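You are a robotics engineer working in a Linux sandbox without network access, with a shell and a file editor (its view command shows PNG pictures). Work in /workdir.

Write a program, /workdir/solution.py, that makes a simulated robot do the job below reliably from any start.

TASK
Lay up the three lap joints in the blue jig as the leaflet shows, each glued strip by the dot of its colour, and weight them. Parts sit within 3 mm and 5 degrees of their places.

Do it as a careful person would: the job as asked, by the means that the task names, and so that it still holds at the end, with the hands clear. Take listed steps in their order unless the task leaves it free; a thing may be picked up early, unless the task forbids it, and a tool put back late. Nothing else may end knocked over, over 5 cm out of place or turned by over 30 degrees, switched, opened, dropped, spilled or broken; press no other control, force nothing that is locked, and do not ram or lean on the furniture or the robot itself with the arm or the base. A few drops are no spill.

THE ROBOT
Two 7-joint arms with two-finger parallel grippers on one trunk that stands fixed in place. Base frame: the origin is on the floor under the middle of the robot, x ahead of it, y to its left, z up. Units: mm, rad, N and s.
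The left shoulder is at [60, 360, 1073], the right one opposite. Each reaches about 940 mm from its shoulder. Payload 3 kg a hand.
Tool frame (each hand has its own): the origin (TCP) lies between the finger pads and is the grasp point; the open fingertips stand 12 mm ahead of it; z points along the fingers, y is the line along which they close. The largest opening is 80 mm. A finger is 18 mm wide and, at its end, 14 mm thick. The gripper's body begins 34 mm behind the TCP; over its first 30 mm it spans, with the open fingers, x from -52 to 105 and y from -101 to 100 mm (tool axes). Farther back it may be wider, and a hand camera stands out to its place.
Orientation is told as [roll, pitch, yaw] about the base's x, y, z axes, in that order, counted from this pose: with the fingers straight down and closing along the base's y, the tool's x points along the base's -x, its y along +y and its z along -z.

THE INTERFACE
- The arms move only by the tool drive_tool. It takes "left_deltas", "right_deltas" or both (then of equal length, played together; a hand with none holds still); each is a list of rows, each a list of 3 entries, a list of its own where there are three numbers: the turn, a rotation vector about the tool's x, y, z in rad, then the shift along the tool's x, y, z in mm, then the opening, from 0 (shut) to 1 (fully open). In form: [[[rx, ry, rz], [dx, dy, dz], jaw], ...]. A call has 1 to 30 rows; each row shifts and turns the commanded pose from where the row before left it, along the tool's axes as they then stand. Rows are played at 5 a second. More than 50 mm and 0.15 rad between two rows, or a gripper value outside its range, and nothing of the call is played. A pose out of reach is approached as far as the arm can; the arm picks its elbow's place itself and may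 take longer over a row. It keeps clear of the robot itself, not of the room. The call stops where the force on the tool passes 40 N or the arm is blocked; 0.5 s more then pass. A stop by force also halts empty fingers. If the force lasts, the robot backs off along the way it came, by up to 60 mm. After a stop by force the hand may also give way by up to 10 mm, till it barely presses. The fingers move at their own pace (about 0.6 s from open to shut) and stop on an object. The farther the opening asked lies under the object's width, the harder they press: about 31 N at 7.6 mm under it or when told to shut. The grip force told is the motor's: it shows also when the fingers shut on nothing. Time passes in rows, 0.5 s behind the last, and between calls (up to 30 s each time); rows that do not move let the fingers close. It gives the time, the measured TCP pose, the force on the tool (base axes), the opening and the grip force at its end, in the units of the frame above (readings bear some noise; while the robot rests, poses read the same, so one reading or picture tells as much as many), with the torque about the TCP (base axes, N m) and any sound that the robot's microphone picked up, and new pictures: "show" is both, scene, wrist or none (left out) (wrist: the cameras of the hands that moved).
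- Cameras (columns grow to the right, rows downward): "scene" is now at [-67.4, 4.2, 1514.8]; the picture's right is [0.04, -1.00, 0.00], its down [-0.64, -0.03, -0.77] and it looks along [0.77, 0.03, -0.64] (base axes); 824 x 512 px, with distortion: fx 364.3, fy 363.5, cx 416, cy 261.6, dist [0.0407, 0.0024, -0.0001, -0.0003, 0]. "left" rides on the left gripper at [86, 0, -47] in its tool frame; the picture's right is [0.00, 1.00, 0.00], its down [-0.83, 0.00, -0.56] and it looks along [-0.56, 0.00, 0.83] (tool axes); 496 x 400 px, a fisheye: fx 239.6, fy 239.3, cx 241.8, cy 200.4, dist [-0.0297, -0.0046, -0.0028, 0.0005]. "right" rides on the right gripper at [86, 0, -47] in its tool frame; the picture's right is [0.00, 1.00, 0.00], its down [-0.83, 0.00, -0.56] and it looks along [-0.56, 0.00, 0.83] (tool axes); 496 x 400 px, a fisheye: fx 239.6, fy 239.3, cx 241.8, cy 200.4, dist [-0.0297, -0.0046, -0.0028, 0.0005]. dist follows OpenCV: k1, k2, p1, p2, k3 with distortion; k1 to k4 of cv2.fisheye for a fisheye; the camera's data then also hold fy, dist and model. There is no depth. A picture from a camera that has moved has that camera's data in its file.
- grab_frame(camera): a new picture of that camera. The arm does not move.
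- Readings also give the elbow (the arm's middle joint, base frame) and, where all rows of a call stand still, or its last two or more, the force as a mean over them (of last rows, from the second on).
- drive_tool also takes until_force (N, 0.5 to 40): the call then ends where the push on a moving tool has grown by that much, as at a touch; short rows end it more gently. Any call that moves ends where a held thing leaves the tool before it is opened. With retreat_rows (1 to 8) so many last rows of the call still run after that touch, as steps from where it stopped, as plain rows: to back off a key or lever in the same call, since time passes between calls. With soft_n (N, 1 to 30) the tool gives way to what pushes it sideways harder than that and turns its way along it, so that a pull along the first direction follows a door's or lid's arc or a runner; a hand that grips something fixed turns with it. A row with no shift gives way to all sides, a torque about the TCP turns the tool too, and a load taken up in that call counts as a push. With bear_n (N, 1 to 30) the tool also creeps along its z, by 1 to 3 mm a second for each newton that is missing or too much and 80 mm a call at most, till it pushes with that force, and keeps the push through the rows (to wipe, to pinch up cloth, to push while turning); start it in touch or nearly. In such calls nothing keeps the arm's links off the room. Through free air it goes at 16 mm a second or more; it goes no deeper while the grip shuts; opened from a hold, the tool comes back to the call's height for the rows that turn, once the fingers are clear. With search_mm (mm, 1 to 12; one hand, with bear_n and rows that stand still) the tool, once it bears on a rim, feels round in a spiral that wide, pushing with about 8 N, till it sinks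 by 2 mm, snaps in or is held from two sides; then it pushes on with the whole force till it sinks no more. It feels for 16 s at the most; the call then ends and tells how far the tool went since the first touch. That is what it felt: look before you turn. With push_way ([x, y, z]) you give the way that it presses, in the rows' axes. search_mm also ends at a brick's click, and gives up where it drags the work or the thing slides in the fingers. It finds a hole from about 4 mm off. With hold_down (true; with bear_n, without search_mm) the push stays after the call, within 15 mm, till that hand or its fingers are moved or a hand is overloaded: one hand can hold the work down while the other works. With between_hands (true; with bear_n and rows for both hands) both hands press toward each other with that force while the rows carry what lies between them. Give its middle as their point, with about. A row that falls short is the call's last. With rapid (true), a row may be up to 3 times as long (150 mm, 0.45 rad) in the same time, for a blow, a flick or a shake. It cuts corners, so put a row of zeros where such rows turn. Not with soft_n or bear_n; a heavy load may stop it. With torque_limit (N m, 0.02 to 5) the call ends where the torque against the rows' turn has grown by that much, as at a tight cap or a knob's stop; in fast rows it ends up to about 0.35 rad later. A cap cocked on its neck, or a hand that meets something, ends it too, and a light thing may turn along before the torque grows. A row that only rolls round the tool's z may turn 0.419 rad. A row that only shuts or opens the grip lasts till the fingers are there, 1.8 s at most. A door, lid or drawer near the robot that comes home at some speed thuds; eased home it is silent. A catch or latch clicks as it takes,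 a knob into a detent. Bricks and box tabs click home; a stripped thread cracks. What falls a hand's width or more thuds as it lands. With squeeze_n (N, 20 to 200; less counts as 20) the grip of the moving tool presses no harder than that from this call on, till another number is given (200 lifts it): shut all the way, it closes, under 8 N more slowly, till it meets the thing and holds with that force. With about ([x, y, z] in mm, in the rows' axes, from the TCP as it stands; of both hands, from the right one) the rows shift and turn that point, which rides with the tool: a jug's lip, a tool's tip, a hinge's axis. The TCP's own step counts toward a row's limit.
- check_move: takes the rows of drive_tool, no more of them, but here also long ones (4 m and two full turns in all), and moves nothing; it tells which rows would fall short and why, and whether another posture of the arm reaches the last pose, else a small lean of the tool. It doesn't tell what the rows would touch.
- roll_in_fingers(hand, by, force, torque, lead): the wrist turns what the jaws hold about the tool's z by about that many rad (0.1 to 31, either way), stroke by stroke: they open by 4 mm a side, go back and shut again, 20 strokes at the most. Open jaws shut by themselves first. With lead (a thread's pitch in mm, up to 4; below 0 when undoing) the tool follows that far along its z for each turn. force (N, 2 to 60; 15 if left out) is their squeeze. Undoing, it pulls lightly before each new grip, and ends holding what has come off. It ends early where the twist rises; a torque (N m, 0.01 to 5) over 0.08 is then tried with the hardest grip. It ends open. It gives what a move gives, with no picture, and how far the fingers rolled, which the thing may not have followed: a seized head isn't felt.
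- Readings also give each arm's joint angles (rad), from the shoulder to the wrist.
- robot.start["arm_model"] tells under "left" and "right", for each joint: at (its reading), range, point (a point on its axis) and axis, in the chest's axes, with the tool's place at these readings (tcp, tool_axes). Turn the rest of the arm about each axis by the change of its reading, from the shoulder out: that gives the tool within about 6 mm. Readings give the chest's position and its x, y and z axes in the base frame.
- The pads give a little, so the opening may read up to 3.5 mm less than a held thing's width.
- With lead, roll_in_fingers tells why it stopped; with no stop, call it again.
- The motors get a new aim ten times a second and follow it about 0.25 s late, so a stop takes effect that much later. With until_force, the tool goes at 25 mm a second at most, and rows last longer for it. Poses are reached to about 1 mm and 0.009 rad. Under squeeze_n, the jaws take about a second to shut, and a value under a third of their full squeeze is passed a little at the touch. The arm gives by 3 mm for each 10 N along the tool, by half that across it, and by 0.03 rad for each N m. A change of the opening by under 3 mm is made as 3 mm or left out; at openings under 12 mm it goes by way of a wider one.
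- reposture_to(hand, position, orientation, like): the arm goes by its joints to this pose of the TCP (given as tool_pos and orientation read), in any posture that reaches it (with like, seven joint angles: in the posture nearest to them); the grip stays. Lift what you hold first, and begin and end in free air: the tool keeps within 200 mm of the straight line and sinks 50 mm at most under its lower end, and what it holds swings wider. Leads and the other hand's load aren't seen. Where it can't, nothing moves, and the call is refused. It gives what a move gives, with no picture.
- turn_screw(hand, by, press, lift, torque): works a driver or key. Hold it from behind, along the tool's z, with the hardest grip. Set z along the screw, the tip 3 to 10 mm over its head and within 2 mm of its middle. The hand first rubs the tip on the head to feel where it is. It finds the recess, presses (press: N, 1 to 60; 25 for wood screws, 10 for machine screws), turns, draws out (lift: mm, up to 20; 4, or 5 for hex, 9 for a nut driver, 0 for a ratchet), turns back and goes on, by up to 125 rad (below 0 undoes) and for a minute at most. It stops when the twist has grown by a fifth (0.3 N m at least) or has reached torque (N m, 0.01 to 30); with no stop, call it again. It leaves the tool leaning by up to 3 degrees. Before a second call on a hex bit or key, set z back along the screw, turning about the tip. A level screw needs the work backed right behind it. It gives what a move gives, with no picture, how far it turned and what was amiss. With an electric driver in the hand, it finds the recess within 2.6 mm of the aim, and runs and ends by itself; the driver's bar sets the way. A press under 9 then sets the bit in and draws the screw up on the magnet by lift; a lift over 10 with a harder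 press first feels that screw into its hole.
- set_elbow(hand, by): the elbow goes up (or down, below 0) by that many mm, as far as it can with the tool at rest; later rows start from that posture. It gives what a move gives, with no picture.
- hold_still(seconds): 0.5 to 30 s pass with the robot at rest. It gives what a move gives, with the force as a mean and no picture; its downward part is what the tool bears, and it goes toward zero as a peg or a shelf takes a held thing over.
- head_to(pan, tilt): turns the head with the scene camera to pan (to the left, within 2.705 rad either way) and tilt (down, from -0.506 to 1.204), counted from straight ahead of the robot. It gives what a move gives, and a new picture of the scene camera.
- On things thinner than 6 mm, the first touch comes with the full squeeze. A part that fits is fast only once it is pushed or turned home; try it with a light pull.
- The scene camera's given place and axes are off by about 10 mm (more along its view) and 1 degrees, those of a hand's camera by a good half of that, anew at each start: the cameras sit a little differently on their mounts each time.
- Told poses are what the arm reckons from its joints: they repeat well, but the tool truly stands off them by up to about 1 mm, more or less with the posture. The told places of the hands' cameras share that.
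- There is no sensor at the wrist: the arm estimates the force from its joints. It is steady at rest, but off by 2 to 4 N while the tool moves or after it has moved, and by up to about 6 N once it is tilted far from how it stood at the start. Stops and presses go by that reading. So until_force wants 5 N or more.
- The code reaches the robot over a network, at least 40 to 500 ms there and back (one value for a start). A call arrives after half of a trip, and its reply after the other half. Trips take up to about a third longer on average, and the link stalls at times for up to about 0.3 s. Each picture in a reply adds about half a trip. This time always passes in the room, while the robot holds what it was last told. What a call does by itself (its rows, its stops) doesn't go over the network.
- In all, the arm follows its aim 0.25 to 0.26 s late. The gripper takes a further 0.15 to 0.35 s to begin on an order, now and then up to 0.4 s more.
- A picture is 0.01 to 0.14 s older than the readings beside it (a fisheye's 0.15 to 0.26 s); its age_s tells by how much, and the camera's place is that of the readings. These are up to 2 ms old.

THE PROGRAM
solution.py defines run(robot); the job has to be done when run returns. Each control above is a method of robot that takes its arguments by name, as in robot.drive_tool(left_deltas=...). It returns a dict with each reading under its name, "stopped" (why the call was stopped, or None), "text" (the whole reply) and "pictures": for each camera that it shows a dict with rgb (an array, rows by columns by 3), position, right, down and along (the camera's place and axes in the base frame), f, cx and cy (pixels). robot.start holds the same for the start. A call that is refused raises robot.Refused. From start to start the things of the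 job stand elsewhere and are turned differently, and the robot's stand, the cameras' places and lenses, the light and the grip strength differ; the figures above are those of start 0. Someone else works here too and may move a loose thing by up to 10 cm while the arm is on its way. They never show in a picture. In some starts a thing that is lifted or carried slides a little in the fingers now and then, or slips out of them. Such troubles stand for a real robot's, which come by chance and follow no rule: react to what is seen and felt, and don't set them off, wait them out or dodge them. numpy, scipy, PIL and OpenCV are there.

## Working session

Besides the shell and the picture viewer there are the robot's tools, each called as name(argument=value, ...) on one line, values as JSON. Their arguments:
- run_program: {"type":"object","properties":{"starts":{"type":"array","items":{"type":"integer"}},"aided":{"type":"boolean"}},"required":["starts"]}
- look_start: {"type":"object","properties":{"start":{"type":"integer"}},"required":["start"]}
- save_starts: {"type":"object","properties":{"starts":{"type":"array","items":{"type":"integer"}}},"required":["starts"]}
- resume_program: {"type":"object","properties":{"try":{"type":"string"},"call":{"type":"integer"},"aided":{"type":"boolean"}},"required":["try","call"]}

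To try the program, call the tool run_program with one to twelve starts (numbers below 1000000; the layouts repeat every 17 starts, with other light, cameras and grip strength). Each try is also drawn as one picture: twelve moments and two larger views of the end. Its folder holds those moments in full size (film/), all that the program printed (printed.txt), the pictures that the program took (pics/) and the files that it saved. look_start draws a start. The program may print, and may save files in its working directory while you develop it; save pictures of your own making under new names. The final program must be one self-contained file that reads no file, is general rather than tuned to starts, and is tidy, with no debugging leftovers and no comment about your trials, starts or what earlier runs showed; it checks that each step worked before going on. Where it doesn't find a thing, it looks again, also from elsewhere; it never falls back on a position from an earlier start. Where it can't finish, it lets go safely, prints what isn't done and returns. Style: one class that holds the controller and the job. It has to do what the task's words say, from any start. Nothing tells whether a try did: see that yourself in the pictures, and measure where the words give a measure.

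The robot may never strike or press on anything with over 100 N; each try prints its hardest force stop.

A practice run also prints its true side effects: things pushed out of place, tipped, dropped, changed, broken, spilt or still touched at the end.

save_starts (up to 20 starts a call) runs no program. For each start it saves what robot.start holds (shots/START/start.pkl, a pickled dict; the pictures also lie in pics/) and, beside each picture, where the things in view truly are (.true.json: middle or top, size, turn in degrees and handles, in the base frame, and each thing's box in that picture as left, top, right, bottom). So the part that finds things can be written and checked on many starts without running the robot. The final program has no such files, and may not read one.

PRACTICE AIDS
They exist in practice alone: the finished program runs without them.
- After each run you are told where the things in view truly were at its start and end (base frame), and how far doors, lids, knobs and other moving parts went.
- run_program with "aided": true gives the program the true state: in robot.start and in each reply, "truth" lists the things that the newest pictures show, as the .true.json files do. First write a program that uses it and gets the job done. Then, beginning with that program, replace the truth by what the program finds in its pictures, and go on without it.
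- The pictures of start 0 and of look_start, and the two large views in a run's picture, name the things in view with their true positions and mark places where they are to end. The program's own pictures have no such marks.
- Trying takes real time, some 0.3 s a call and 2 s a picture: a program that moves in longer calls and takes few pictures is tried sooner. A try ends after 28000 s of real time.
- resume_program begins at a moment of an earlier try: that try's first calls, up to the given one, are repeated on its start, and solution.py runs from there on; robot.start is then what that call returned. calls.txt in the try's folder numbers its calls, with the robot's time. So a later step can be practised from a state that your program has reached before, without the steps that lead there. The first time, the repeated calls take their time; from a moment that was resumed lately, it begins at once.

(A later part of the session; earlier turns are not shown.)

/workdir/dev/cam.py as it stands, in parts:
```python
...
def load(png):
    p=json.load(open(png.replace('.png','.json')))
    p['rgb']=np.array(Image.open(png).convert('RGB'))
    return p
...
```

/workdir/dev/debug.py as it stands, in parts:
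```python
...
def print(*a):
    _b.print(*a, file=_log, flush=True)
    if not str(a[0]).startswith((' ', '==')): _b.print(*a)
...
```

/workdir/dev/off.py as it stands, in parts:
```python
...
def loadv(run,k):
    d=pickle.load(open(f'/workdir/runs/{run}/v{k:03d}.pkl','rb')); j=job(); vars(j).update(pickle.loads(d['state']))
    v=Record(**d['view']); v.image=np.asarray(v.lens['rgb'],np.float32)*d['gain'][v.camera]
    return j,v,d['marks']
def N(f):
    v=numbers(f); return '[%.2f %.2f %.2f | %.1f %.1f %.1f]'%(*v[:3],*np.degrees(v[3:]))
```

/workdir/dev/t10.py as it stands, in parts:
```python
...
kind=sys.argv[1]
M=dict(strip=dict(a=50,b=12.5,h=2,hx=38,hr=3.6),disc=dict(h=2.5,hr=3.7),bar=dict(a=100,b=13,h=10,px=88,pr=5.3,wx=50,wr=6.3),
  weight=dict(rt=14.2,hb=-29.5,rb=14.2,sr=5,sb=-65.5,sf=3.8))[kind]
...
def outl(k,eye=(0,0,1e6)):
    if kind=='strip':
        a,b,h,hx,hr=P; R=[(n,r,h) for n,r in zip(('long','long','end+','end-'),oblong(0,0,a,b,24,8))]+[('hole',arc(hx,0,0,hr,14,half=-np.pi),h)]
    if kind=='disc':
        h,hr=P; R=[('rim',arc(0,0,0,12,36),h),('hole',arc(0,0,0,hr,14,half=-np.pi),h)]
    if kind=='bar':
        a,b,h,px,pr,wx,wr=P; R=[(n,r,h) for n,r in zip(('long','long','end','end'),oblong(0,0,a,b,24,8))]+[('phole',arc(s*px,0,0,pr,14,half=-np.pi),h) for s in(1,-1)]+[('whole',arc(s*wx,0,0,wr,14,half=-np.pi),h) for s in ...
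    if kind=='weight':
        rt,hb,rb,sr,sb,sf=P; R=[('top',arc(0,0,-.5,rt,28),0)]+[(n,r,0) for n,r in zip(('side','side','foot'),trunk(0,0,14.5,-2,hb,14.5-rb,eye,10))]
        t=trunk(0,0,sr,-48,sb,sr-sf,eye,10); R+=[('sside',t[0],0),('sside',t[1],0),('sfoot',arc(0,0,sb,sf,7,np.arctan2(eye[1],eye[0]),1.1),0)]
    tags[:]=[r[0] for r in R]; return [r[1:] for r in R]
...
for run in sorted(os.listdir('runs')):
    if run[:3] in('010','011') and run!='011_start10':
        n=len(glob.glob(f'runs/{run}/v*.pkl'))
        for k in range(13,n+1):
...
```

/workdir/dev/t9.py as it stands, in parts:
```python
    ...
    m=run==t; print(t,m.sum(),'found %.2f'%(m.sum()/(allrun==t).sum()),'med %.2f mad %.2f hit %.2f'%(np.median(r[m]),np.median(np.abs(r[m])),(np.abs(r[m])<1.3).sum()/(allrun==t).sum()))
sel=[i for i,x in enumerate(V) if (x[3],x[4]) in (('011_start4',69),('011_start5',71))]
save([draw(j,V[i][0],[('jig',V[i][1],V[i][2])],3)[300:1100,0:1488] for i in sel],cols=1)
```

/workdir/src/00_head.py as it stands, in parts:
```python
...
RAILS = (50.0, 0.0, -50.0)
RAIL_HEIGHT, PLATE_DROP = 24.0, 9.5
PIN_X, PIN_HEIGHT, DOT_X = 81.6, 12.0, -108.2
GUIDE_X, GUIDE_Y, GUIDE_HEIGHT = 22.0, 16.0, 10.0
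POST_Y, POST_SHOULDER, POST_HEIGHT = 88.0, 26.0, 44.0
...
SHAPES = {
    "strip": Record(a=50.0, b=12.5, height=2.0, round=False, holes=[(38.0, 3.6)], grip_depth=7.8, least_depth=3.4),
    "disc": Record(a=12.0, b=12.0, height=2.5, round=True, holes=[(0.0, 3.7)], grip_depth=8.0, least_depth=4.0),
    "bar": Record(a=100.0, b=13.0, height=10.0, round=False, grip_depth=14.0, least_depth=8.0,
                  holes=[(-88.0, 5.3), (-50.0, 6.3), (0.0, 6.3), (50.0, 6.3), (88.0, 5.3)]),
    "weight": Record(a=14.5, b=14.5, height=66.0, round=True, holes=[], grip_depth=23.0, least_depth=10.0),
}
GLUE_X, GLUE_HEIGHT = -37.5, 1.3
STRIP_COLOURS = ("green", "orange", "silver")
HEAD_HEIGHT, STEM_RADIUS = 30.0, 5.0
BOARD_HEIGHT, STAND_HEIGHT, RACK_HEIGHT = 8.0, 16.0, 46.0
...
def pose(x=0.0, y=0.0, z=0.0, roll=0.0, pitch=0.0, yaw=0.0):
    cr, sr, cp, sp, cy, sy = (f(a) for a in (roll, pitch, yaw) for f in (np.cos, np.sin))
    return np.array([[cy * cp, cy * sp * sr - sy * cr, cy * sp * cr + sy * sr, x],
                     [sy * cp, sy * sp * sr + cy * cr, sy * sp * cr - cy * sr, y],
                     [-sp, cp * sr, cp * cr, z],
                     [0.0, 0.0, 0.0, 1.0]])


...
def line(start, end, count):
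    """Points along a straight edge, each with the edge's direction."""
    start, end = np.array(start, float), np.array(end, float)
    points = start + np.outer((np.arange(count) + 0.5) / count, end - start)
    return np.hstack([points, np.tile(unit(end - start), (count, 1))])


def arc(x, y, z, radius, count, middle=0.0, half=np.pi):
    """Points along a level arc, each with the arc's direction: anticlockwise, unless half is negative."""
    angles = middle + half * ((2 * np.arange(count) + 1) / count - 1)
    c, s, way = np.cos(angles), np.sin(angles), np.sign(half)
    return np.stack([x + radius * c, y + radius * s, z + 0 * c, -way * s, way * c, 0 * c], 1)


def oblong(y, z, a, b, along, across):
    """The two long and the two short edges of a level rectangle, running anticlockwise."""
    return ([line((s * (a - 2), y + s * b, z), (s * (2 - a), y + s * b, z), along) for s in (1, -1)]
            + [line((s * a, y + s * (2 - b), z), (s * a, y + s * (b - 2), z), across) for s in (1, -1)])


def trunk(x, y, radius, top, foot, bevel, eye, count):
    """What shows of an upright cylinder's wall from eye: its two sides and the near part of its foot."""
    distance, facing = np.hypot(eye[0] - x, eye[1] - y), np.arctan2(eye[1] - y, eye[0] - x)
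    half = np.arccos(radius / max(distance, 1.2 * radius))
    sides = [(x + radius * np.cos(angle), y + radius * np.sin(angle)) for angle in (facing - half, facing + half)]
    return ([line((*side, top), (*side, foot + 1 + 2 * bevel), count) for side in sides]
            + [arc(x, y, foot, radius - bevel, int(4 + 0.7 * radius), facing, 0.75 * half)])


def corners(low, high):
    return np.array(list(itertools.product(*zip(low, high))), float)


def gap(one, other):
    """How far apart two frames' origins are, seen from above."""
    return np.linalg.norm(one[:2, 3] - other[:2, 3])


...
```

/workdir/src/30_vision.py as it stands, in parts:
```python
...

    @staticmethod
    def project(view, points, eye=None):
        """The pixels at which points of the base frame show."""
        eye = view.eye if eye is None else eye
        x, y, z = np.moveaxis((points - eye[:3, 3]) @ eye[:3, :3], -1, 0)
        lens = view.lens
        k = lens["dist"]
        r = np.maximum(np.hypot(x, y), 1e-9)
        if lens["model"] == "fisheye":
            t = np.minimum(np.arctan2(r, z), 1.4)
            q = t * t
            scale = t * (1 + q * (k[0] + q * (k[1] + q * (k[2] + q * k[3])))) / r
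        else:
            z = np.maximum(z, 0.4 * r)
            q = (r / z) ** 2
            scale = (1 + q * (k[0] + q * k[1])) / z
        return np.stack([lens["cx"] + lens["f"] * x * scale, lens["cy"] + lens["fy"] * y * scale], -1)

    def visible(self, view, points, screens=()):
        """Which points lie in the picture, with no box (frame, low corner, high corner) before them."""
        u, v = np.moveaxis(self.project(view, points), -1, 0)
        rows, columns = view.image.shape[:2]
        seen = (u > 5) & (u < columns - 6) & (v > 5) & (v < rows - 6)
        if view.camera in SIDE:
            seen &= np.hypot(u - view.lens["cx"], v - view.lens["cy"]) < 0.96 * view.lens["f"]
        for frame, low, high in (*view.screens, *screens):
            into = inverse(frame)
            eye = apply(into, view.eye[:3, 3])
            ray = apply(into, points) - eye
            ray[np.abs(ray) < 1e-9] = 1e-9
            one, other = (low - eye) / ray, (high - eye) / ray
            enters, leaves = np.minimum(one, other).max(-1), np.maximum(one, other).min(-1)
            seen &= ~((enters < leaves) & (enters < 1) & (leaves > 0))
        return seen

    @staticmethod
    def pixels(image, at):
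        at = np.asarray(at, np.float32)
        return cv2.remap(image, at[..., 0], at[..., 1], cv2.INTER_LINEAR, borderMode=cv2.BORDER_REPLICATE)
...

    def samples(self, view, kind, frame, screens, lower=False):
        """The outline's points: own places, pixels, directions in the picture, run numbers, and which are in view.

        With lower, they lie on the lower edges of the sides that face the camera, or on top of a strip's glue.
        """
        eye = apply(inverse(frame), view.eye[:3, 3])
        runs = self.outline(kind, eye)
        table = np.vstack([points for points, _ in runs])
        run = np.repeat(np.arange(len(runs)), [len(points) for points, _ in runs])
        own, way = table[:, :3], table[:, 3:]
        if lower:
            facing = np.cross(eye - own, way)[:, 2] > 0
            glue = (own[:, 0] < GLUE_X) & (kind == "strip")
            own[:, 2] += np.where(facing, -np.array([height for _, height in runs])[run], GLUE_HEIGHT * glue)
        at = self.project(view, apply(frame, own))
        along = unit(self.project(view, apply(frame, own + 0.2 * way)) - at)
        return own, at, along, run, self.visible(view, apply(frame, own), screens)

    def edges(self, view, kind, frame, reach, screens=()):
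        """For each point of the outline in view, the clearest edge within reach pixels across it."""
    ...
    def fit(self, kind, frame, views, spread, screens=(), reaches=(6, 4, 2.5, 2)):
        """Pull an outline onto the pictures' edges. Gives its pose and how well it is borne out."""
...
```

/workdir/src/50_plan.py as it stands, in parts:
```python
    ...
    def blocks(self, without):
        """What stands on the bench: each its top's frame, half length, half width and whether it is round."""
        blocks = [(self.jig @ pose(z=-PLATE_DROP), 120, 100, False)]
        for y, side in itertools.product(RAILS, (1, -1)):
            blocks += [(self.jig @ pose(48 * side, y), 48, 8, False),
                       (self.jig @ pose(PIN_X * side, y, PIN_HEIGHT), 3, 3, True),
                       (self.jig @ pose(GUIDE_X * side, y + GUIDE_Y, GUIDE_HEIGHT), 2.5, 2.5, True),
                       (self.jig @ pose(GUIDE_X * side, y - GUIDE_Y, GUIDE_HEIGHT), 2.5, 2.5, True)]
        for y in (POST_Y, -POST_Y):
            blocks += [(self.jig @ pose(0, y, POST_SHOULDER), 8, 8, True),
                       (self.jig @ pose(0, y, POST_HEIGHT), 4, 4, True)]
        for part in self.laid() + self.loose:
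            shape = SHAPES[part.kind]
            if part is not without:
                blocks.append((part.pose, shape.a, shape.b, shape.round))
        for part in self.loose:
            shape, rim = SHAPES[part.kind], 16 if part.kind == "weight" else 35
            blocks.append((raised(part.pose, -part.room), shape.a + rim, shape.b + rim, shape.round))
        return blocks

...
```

View /workdir/dev/a.png

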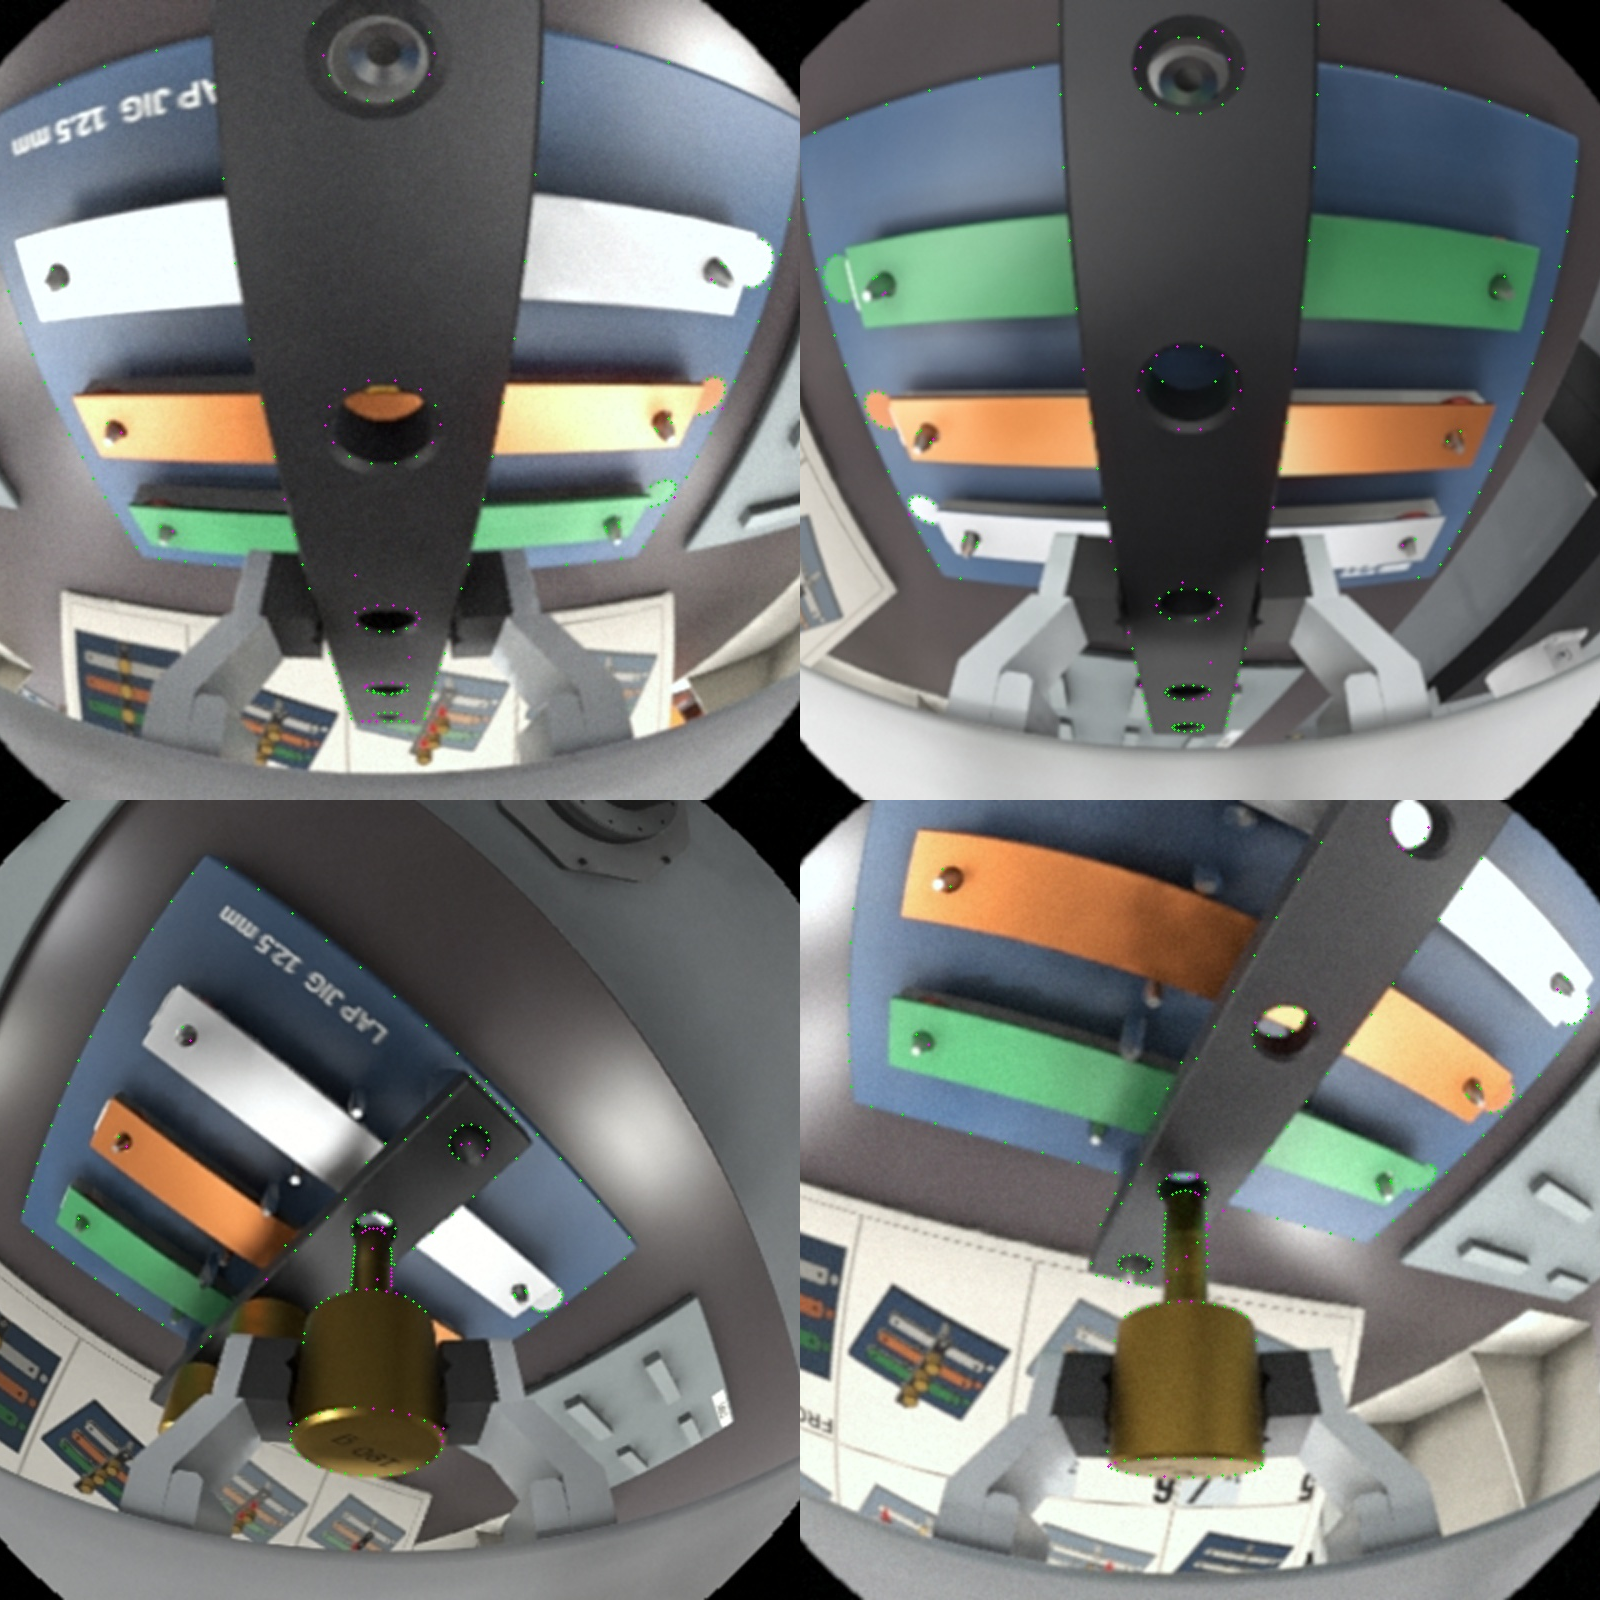

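```bash
cd /workdir && sed -e "s/bar=dict(a=100,b=13,h=10,px=88,pr=5.3,wx=50,wr=6.3)/bar=dict(a=100,b=13,h=9,px=88,pr=4.7,wx=50,wr=5.7,hz=-1.2)/; s/a,b,h,px,pr,wx,wr=P/a,b,h,px,pr,wx,wr,hz=P/; s/arc(s\*px,0,0,pr/arc(s*px,0,hz,pr/; s/arc(s\*wx,0,0,wr/arc(s*wx,0,hz,wr/" dev/t10.py > dev/t10b.py && python dev/t10b.py bar; sed -i "s/pr=4.7,wx=50,wr=5.7,hz=-1.2/pr=6.2,wx=50,wr=6.8,hz=0/" dev/t10b.py;  python dev/t10b.py bar; awk '/LAY guide/{c=1} /LAY weight/{c=0} c' runs/011_start12/log.txt | cut -c1-170
```

```text
62
{'a': 100.0, 'b': 12.95, 'h': 8.07, 'px': 88.11, 'pr': 4.62, 'wx': 50.21, 'wr': 5.66, 'hz': -0.4}
  long 2220 found 0.96 med 0.04 mad 0.28 hit 0.90
  end 525 found 0.93 med -0.01 mad 0.15 hit 0.87
  phole 1268 found 0.97 med 0.08 mad 0.54 hit 0.71
  whole 1999 found 0.97 med -0.03 mad 0.44 hit 0.85
62
{'a': 100.0, 'b': 12.88, 'h': 9.18, 'px': 87.95, 'pr': 5.54, 'wx': 50.13, 'wr': 6.12, 'hz': 0.25}
  long 2236 found 0.96 med 0.02 mad 0.28 hit 0.90
  end 525 found 0.92 med -0.05 mad 0.17 hit 0.86
  phole 1264 found 0.97 med -0.08 mad 0.29 hit 0.85
  whole 1964 found 0.95 med -0.09 mad 0.44 hit 0.76
== LAY guide bar
  TAKE right cost 3.8 grip [0.00 0.00 -1.26 | 0.0 -5.0 0.0] spins 0 0 part [688.68 -305.88 854.82 | 0.0 0.0 88.0]
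   t389.0 l [432.10 482.30 1133.00 | -0.2 0.2 0.0] miss [ 2.1  2.3  3.  -3.   4.   0. ] F [1.7, -1.5, -0.5] w 80.1 sp 314  
   t393.1 r [687.70 -303.70 928.80 | 0.2 -5.5 87.8] miss [-1.   2.2  0.   3.  -8.7 -4.3] F [0.1, -0.5, -0.9] w 35.0 sp 175  
    v73 fit bar [688.39 -306.17 855.55 | -0.0 0.0 88.1] d [-0.30 0.28 0.74 | -0.0 0.0 0.0] sup 0.79 [0.9 1.  0.1 1.  0.6 0.7 0.8 0.9 1. ]
   t396.7 r [688.70 -305.50 875.80 | 0.1 -5.0 87.9] miss [-1.   2.4  0.   2.  -9.5 -2.3] F [1.1, 0.7, -0.3] w 35.0 sp 178  
    v74 fit bar [688.32 -306.34 855.48 | 0.0 -0.0 88.1] d [0.83 0.07 -0.07 | 0.0 -0.0 0.0] sup 0.79 [0.9 1.  0.2 1.  0.7 0.6 0.9 0.8 1. ]
   t398.6 r [688.80 -307.00 865.40 | 0.1 -5.0 87.9] miss [-0.9  1.9  0.6  2.  -9.5 -2.3] F [1.6, 0.4, 0.7] w 35.0 sp 178  
   t400.4 r [688.60 -305.60 854.70 | 0.1 -5.0 87.9] miss [-1.1  2.3  0.9  2.  -9.5 -2.3] F [0.7, -0.8, 0.7] w 35.0 sp 178  
   t401.4 r [688.70 -305.60 854.60 | 0.2 -5.0 87.9] miss [-1.   2.3  0.8  4.  -9.5 -2.3] F [0.8, -0.8, 0.7] w 25.8 sp 177  
   t403.4 r [688.40 -306.60 894.20 | 0.2 -4.9 87.9] miss [-1.3  1.3  0.4  4.  -7.5 -2.3] F [-1.3, -0.3, -0.3] w 25.8 sp 177  
  taken
   t407.2 r [760.80 1.00 933.20 | 0.7 -5.1 0.3] miss [ 0.3  1.6  4.4 12.  -1.7  2.6] F [-1.0, -1.7, -2.1] w 25.8 sp 34  
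      truth guide bar [761.0, 0.0, 929.0] -180.0 0 [924.0, 934.0]
    v75 fit bar [760.09 0.14 932.94 | 0.8 -0.3 -0.1] d [0.24 -0.05 -0.54 | 0.2 -0.3 0.1] sup 0.66 [1.  0.8 1.  0.6 0.3 0.2 0.7 0.6]
    v75 fit jig [760.19 -0.19 853.64 | 0.0 0.1 -90.0] d [-0.42 0.48 -0.97 | 0.0 0.1 -0.1] sup 0.96 10
   t409.4 r [760.60 0.90 914.70 | -0.4 -4.5 -0.1] miss [ 0.1  1.5  3.9 10.5  0.5 -4.4] F [0.2, 0.0, -2.5] w 25.8 sp 31  
      truth guide bar [760.0, 1.0, 911.0] 180.0 1 [905.0, 917.0]
    v76 fit bar [759.79 1.04 914.98 | -0.3 0.4 -0.2] d [0.04 0.14 -0.81 | 0.1 -0.1 -0.0] sup 0.66 [0.8 1.  0.8 0.8 0.4 0.4 0.4 0.9]
    v76 fit jig [760.37 0.05 853.33 | 0.0 0.1 -90.0] d [-0.23 0.18 -0.31 | 0.0 0.1 -0.1] sup 0.94 10
   t411.2 r [761.40 -0.40 909.30 | 0.2 -5.0 -0.2] miss [-0.1  1.2  3.5 11.7  0.3 -5.4] F [-0.1, 0.5, -1.7] w 25.8 sp 34  
      truth guide bar [762.0, -1.0, 906.0] 180.0 0 [901.0, 911.0]
    v77 fit bar [760.69 -0.61 909.27 | 0.0 -0.0 -0.2] d [-0.06 -0.12 -0.81 | -0.1 -0.1 -0.0] sup 0.69 [1.  1.  0.6 0.7 0.4 0.4 0.6 0.9]
    v77 fit jig [760.14 -0.05 853.21 | 0.0 0.0 -90.1] d [0.10 -0.23 -0.13 | 0.0 0.0 -0.0] sup 0.94 10
      misfit 0.91 [0.55 -0.56 20.06 | 0.0 -0.0 -0.1]
   t412.9 r [760.10 0.70 909.70 | 0.1 -5.0 -0.2] miss [-0.4  1.3  2.9 10.7  0.3 -5.4] F [1.2, -1.1, -1.7] w 25.8 sp 35  
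      truth guide bar [760.0, 1.0, 907.0] 180.0 0 [901.0, 912.0]
    v78 fit bar [759.43 0.74 910.13 | 0.3 0.0 -0.2] d [-0.02 -0.06 -0.65 | 0.1 -0.0 -0.0] sup 0.69 [1.  1.  0.8 0.8 0.3 0.4 0.5 0.8]
    v78 fit jig [760.08 0.09 853.24 | 0.1 0.1 -90.1] d [-0.14 -0.05 0.03 | 0.1 0.1 -0.0] sup 0.94 10
      misfit 1.09 [-0.65 0.65 20.89 | 0.3 0.0 -0.1]
   t414.5 r [761.10 -0.30 910.90 | -0.4 -5.0 -0.1] miss [-0.4  1.3  4.1 10.5  0.3 -4.4] F [1.2, -0.8, -2.3] w 25.8 sp 33  
      truth guide bar [761.0, 0.0, 907.0] 180.0 1 [902.0, 913.0]
    v79 fit bar [760.39 -0.24 910.89 | -0.1 0.0 -0.2] d [0.14 0.06 -0.79 | 0.3 -0.0 -0.0] sup 0.64 [1.  1.  0.5 0.7 0.4 0.3 0.5 0.9]
    v79 fit jig [759.97 0.09 853.15 | 0.0 0.0 -90.1] d [-0.00 -0.12 -0.09 | 0.0 0.0 -0.0] sup 0.94 10
      misfit 0.64 [0.42 -0.34 21.74 | -0.1 0.0 -0.1]
   t417.8 r [760.90 0.30 901.10 | -0.4 -5.0 -0.1] miss [0. 0. 0. 0. 0. 0.] F [-1.0, -1.1, -1.8] w 25.8 sp 34 NOT THERE stopped in row 9 (right hand): the force on the too
   t418.9 r [761.80 0.40 911.70 | -0.4 -5.0 -0.1] miss [0.9 0.1 0.6 0.  0.  0. ] F [-0.1, -0.3, -0.6] w 25.8 sp 32  
      truth guide bar [762.0, 0.0, 908.0] 180.0 1 [903.0, 913.0]
    v80 fit bar [761.03 0.21 911.66 | -0.3 -0.0 -0.2] d [0.08 -0.19 -0.72 | 0.1 -0.0 -0.0] sup 0.69 [1.  1.  0.8 0.7 0.4 0.4 0.5 0.9]
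    v80 fit jig [760.22 -0.04 853.24 | 0.1 0.0 -90.1] d [0.14 0.25 0.09 | 0.1 0.0 0.0] sup 0.92 10
      misfit 2.34 [2.32 0.26 22.42 | -0.3 -0.0 -0.1]
   t420.6 r [759.10 -0.10 910.70 | 0.2 -5.0 -0.2] miss [ 0.2 -0.4  0.6  2.3  0.  -2. ] F [-0.2, -0.7, -0.9] w 25.8 sp 36  
      truth guide bar [759.0, 0.0, 907.0] 180.0 0 [902.0, 912.0]
    v81 fit bar [758.53 -0.22 910.53 | 0.2 -0.0 -0.2] d [0.08 0.17 -0.76 | 0.1 -0.0 0.0] sup 0.69 [1.  0.9 0.8 0.8 0.4 0.4 0.5 0.9]
    v81 fit jig [760.21 0.02 853.10 | 0.1 0.0 -90.1] d [-0.06 -0.00 -0.14 | 0.1 0.0 0.0] sup 0.94 10
      misfit 0.43 [-0.18 -0.24 21.42 | 0.2 -0.0 -0.1]
   t425.3 r [759.70 0.30 888.40 | 0.2 -5.1 -0.2] miss [ 0.8  0.   2.3  2.3 -2.  -2. ] F [0.3, -1.4, 4.4] w 25.8 sp 37  
   t427.4 r [760.00 0.20 888.30 | 0.1 -5.1 -0.2] miss [ 1.1 -0.1  2.2  0.3 -2.  -2. ] F [0.2, -1.9, 1.2] w 35.0 sp 36  
   t429.1 r [760.80 -0.10 926.00 | 0.1 -5.1 -0.2] miss [ 1.9 -0.4 -0.1  0.3 -2.  -2. ] F [0.3, -0.5, 1.5] w 35.0 sp 34  
    v82 fit jig [759.99 0.07 853.13 | 0.1 0.0 -90.0] d [-0.05 -0.23 0.03 | 0.1 0.0 0.1] sup 0.97 10
    v82 fit bar [760.02 0.60 888.88 | -0.1 0.2 -0.2] d [0.03 0.53 -0.25 | -0.1 0.2 -0.1] sup 0.75 [0.8 0.8 1.  1.  0.9 0.6 0.4 0.4]
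      misfit 0.70 [0.03 0.53 -0.25 | -0.1 0.2 -0.1]
```

```bash
cd /workdir && python - <<'EOF'
def sub(path, old, new):
    s=open(path).read(); assert s.count(old)==1,(path,old,s.count(old)); open(path,'w').write(s.replace(old,new))
H='src/00_head.py'; V='src/30_vision.py'; P='src/50_plan.py'
sub(H,'PIN_X, PIN_HEIGHT, DOT_X = 81.6, 12.0, -108.2','PIN_X, PIN_HEIGHT, DOT_X = 81.25, 11.5, -108.2')
sub(H,'holes=[(38.0, 3.6)]','holes=[(37.5, 3.5)]')
sub(H,'holes=[(-88.0, 5.3), (-50.0, 6.3), (0.0, 6.3), (50.0, 6.3), (88.0, 5.3)]','holes=[(-88.0, 5.6), (-50.0, 6.6), (0.0, 6.6), (50.0, 6.6), (88.0, 5.6)]')
sub(H,'GLUE_X, GLUE_HEIGHT = -37.5, 1.3','GLUE_X, GLUE_HEIGHT, CHAMFER = -37.5, 1.3, 1.0')
s=open(H).read(); a=s.index('def trunk('); b=s.index('def corners(')
s=s[:a]+'''def trunk(x, y, radius, top, foot, eye, count):
    """What shows of an upright cylinder's wall from eye: its two sides and the near part of its foot."""
    distance, facing = np.hypot(eye[0] - x, eye[1] - y), np.arctan2(eye[1] - y, eye[0] - x)
    half = np.arccos(radius / max(distance, 1.2 * radius))
    sides = [(x + radius * np.cos(angle), y + radius * np.sin(angle)) for angle in (facing - half, facing + half)]
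    return ([line((*side, top), (*side, foot + 1.5), count) for side in sides]
            + [arc(x, y, foot, radius, int(3 + 0.8 * radius), facing, 0.75 * half)])


'''+s[b:]; open(H,'w').write(s)
s=open(V).read()
a=s.index('    @staticmethod\n    def outline('); b=s.index('    def samples(')
s=s[:a]+'''    @staticmethod
    def jig_outline(eye, close):
        """The jig's edges. Close by, the laid strips hide its rails, but its pins and posts show well."""
        pegs = [trunk(0, y, 7.9, POST_SHOULDER - 3, -PLATE_DROP, eye, 6) for y in (POST_Y, -POST_Y)]
        if close:
            pegs += [trunk(0, y, 3.9, POST_HEIGHT - 9, POST_SHOULDER, eye, 4) for y in (POST_Y, -POST_Y)]
            for y, s in itertools.product(RAILS, (1, -1)):
                pegs.append(trunk(s * PIN_X, y, 2.9, 6, 0, eye, 3) + [arc(s * PIN_X, y, PIN_HEIGHT - 0.3, 1.4, 4)])
                pegs += [trunk(s * GUIDE_X, v, 3, 5, -PLATE_DROP, eye, 5) + [arc(s * GUIDE_X, v, GUIDE_HEIGHT, 1.4, 4)]
                         for v in (y + GUIDE_Y, y - GUIDE_Y)]
        return ([(run, PLATE_DROP) for y in RAILS for run in oblong(y, 0, 96.1, 8.05, 24, 4)]
                + [(arc(DOT_X, y, -PLATE_DROP, 8, 14), 0) for y in RAILS]
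                + [(run, 0) for run in oblong(0, -PLATE_DROP - 1.1, 119.6, 99.5, 16, 16)]
                + [(np.vstack(peg), 0) for peg in pegs])

    @staticmethod
    def weight_outline(eye, stem):
        """A weight's edges: its top, its head's wall, and what of its stem the head leaves in view."""
        radius, out = SHAPES["weight"].a, np.hypot(eye[0], eye[1])
        runs = [arc(0, 0, -0.5, radius - 0.3, 28)]
        if out > 2 * radius:
            runs += trunk(0, 0, radius - 0.15, -2, 0.7 - HEAD_HEIGHT, eye, 10)
            hidden = HEAD_HEIGHT + 2 + radius * (eye[2] + HEAD_HEIGHT) / (out - radius)
            if stem and hidden < 60:
                runs += trunk(0, 0, STEM_RADIUS, -hidden, -SHAPES["weight"].height, eye, 10)
        return [(run, 0) for run in runs]

    def outline(self, kind, eye=(0.0, 0.0, 1e6)):
        """A thing's edges as seen from eye, in its own frame: runs of points, each with the height of its side."""
        if kind in ("jig", "close jig"):
            return self.jig_outline(eye, kind == "close jig")
        if kind in ("weight", "held weight"):
            return self.weight_outline(eye, kind == "held weight")
        shape = SHAPES[kind]
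        rim = [arc(0, 0, 0, shape.a, 36)] if shape.round else oblong(0, 0, shape.a, shape.b, 24, 8)
        return [(run, shape.height) for run in rim + [arc(x, 0, 0, r, 14, half=-np.pi) for x, r in shape.holes]]

'''+s[b:]
s=s.replace('''            own[:, 2] += np.where(facing, -np.array([height for _, height in runs])[run], GLUE_HEIGHT * glue)
''','''            chamfer = CHAMFER * (run >= 4) * (kind == "bar")
            own += chamfer[:, None] * np.cross(way, (0, 0, 1))
            own[:, 2] += np.where(facing, -np.array([height for _, height in runs])[run], GLUE_HEIGHT * glue - chamfer)
''')
s=s.replace('''        With lower, they lie on the lower edges of the sides that face the camera, or on top of a strip's glue.
''','''        With lower, they lie on the other edge that may show there: the foot of a side that faces the camera,
        the top of a strip's glue, or the inner rim of a chamfer.
''')
open(V,'w').write(s)
sub(H,'HEAD_HEIGHT, STEM_RADIUS = 30.0, 5.0','HEAD_HEIGHT, STEM_RADIUS = 30.0, 4.85')
sub(H,'GUIDE_X, GUIDE_Y, GUIDE_HEIGHT = 22.0, 16.0, 10.0','GUIDE_X, GUIDE_Y, GUIDE_HEIGHT = 22.0, 16.1, 10.1')
sub(P,'''GUIDE_HEIGHT), 2.5, 2.5, True),
                       (self.jig @ pose(GUIDE_X * side, y - GUIDE_Y, GUIDE_HEIGHT), 2.5, 2.5, True)]''','''GUIDE_HEIGHT), 2.8, 2.8, True),
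                       (self.jig @ pose(GUIDE_X * side, y - GUIDE_Y, GUIDE_HEIGHT), 2.8, 2.8, True)]''')
EOF
cat > dev/t11.py <<'EOF'
from off import *
import os
S={}
rng=np.random.default_rng(0)
for run in sorted(os.listdir('runs')):
    if run[:3] in('010','011') and run!='011_start10':
        n=len(glob.glob(f'runs/{run}/v*.pkl'))
        for k in range(13,n+1):
            j,v,Mk=loadv(run,k)
            if len(Mk)>4: continue
            for kd,fr,scr in Mk:
                if kd=='jig' and len(scr)>=2:
                    scr=[(f,np.array([-5,-5,-9]),np.array([5,5,25.])) for f,_,_ in scr[:2]]+list(scr[2:])
                    f=j.fit('close jig',fr,[v],np.array([1.5,1.5,.7,.004,.004,.008]),scr,(4,2.5,2))
                    a=rng.uniform(0,6.28); d=rng.uniform(6,40)
                    g=j.fit('close jig',fr@pose(d*np.cos(a),d*np.sin(a)),[v],np.array([1.5,1.5,.7,.004,.004,.008]),scr,(4,2.5,2))
                    h=j.fit('close jig',fr@pose(1.5*np.cos(a),1.5*np.sin(a)),[v],np.array([1.5,1.5,.7,.004,.004,.008]),scr,(4,2.5,2))
                    S.setdefault('jig',[]).append(f.support); S.setdefault('jig off',[]).append(g.support); S.setdefault('jig conv',[]).append(gap(f.pose,h.pose)); S.setdefault('n',[]).append(len(f.shares))
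                    if run=='011_start5' and 58<=k<=79: print(k,N(fr),N(f.pose),'%.2f'%f.support,len(f.shares))
                elif kd!='jig':
                    kd=kd.replace('whole','held')
                    f=j.fit(kd,fr,[v],np.array([1,.6,.6,.015,.025,.015]),scr,(4,2.5,2))
                    S.setdefault(kd+(' held' if j.load and j.load.kind in kd else ''),[]).append(f.support)
for k,v in S.items(): print(k,len(v),np.percentile(v,[0,5,25,50,75,95,100]))
EOF
python dev/t11.py
```

```text
58 [759.56 50.77 854.93 | 0.0 0.1 -89.9] [759.51 50.40 854.83 | 0.1 0.1 -90.0] 0.94 23
59 [759.47 51.14 854.84 | -0.0 -0.0 -89.9] [759.35 50.36 854.80 | 0.1 0.1 -90.0] 0.87 18
60 [759.57 51.87 855.10 | 0.0 -0.0 -90.1] [759.37 50.36 855.05 | 0.1 0.1 -90.0] 0.87 18
61 [759.86 51.64 854.82 | 0.0 -0.0 -90.1] [759.57 50.25 854.78 | 0.1 0.1 -90.0] 0.87 18
62 [759.76 51.83 854.98 | 0.0 0.0 -90.1] [759.50 50.34 854.91 | 0.1 0.1 -90.0] 0.88 18
63 [759.58 51.85 855.05 | 0.0 -0.0 -90.0] [759.43 50.52 854.99 | 0.1 0.1 -90.0] 0.89 17
64 [759.71 51.77 855.13 | 0.0 0.0 -90.0] [759.56 50.35 854.95 | 0.1 0.1 -90.0] 0.89 18
65 [759.61 51.56 854.88 | 0.0 0.0 -90.1] [759.42 50.26 854.78 | 0.1 0.1 -90.0] 0.87 18
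66 [759.72 52.19 855.12 | 0.0 -0.0 -90.0] [759.56 50.29 855.01 | 0.1 0.0 -90.0] 0.88 18
67 [759.88 50.88 854.72 | 0.1 0.0 -90.1] [759.76 50.38 854.72 | 0.1 0.1 -90.0] 0.82 26
70 [759.60 51.01 855.20 | 0.0 0.0 -89.9] [759.50 50.65 855.26 | 0.1 0.1 -89.9] 0.91 21
71 [759.73 51.58 855.25 | -0.0 0.0 -90.0] [759.68 50.44 854.87 | 0.1 0.1 -89.9] 0.85 16
72 [759.49 51.59 855.38 | -0.0 -0.0 -89.9] [759.43 50.41 855.03 | 0.0 0.0 -89.9] 0.88 16
73 [759.66 51.66 855.27 | -0.0 0.0 -90.0] [759.54 50.37 854.82 | -0.0 0.1 -89.9] 0.83 15
74 [759.46 51.57 855.50 | -0.0 -0.0 -90.0] [759.40 50.20 855.13 | 0.1 0.0 -89.9] 0.87 16
75 [759.44 51.67 855.46 | -0.0 0.0 -90.0] [759.28 50.50 855.03 | 0.0 0.1 -89.9] 0.88 15
76 [759.73 51.65 855.36 | -0.0 0.0 -90.0] [759.56 50.58 854.87 | 0.0 0.0 -89.9] 0.85 15
77 [759.76 51.58 855.47 | 0.0 0.0 -90.0] [759.64 50.50 855.14 | 0.1 0.1 -89.9] 0.88 16
78 [759.76 51.45 855.42 | -0.0 0.0 -90.0] [759.64 50.42 855.12 | 0.0 0.0 -89.9] 0.84 16
79 [759.74 50.92 855.21 | -0.1 0.0 -90.0] [759.54 50.16 854.83 | 0.1 0.1 -89.9] 0.81 21
strip 106 [0.73 0.78 0.96 1.   1.   1.   1.  ]
strip held 132 [0.65 0.8  0.92 0.97 1.   1.   1.  ]
jig 306 [0.69 0.78 0.85 0.88 0.91 0.95 0.98]
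jig off 306 [0.06 0.12 0.19 0.24 0.31 0.45 0.58]
jig conv 306 [0.   0.   0.01 0.02 0.03 0.07 2.79]
n 306 [12.   13.25 20.   25.   28.   33.   39.  ]
disc 54 [0.87 0.87 0.95 1.   1.   1.   1.  ]
disc held 59 [0.82 0.89 0.93 0.98 1.   1.   1.  ]
bar 45 [0.69 0.77 0.81 0.87 0.93 0.98 1.  ]
bar held 17 [0.59 0.59 0.61 0.73 0.78 0.85 0.85]
weight 29 [0.78 0.83 0.89 0.91 0.96 0.97 1.  ]
held weight held 34 [0.74 0.77 0.81 0.85 0.91 0.97 0.99]
```

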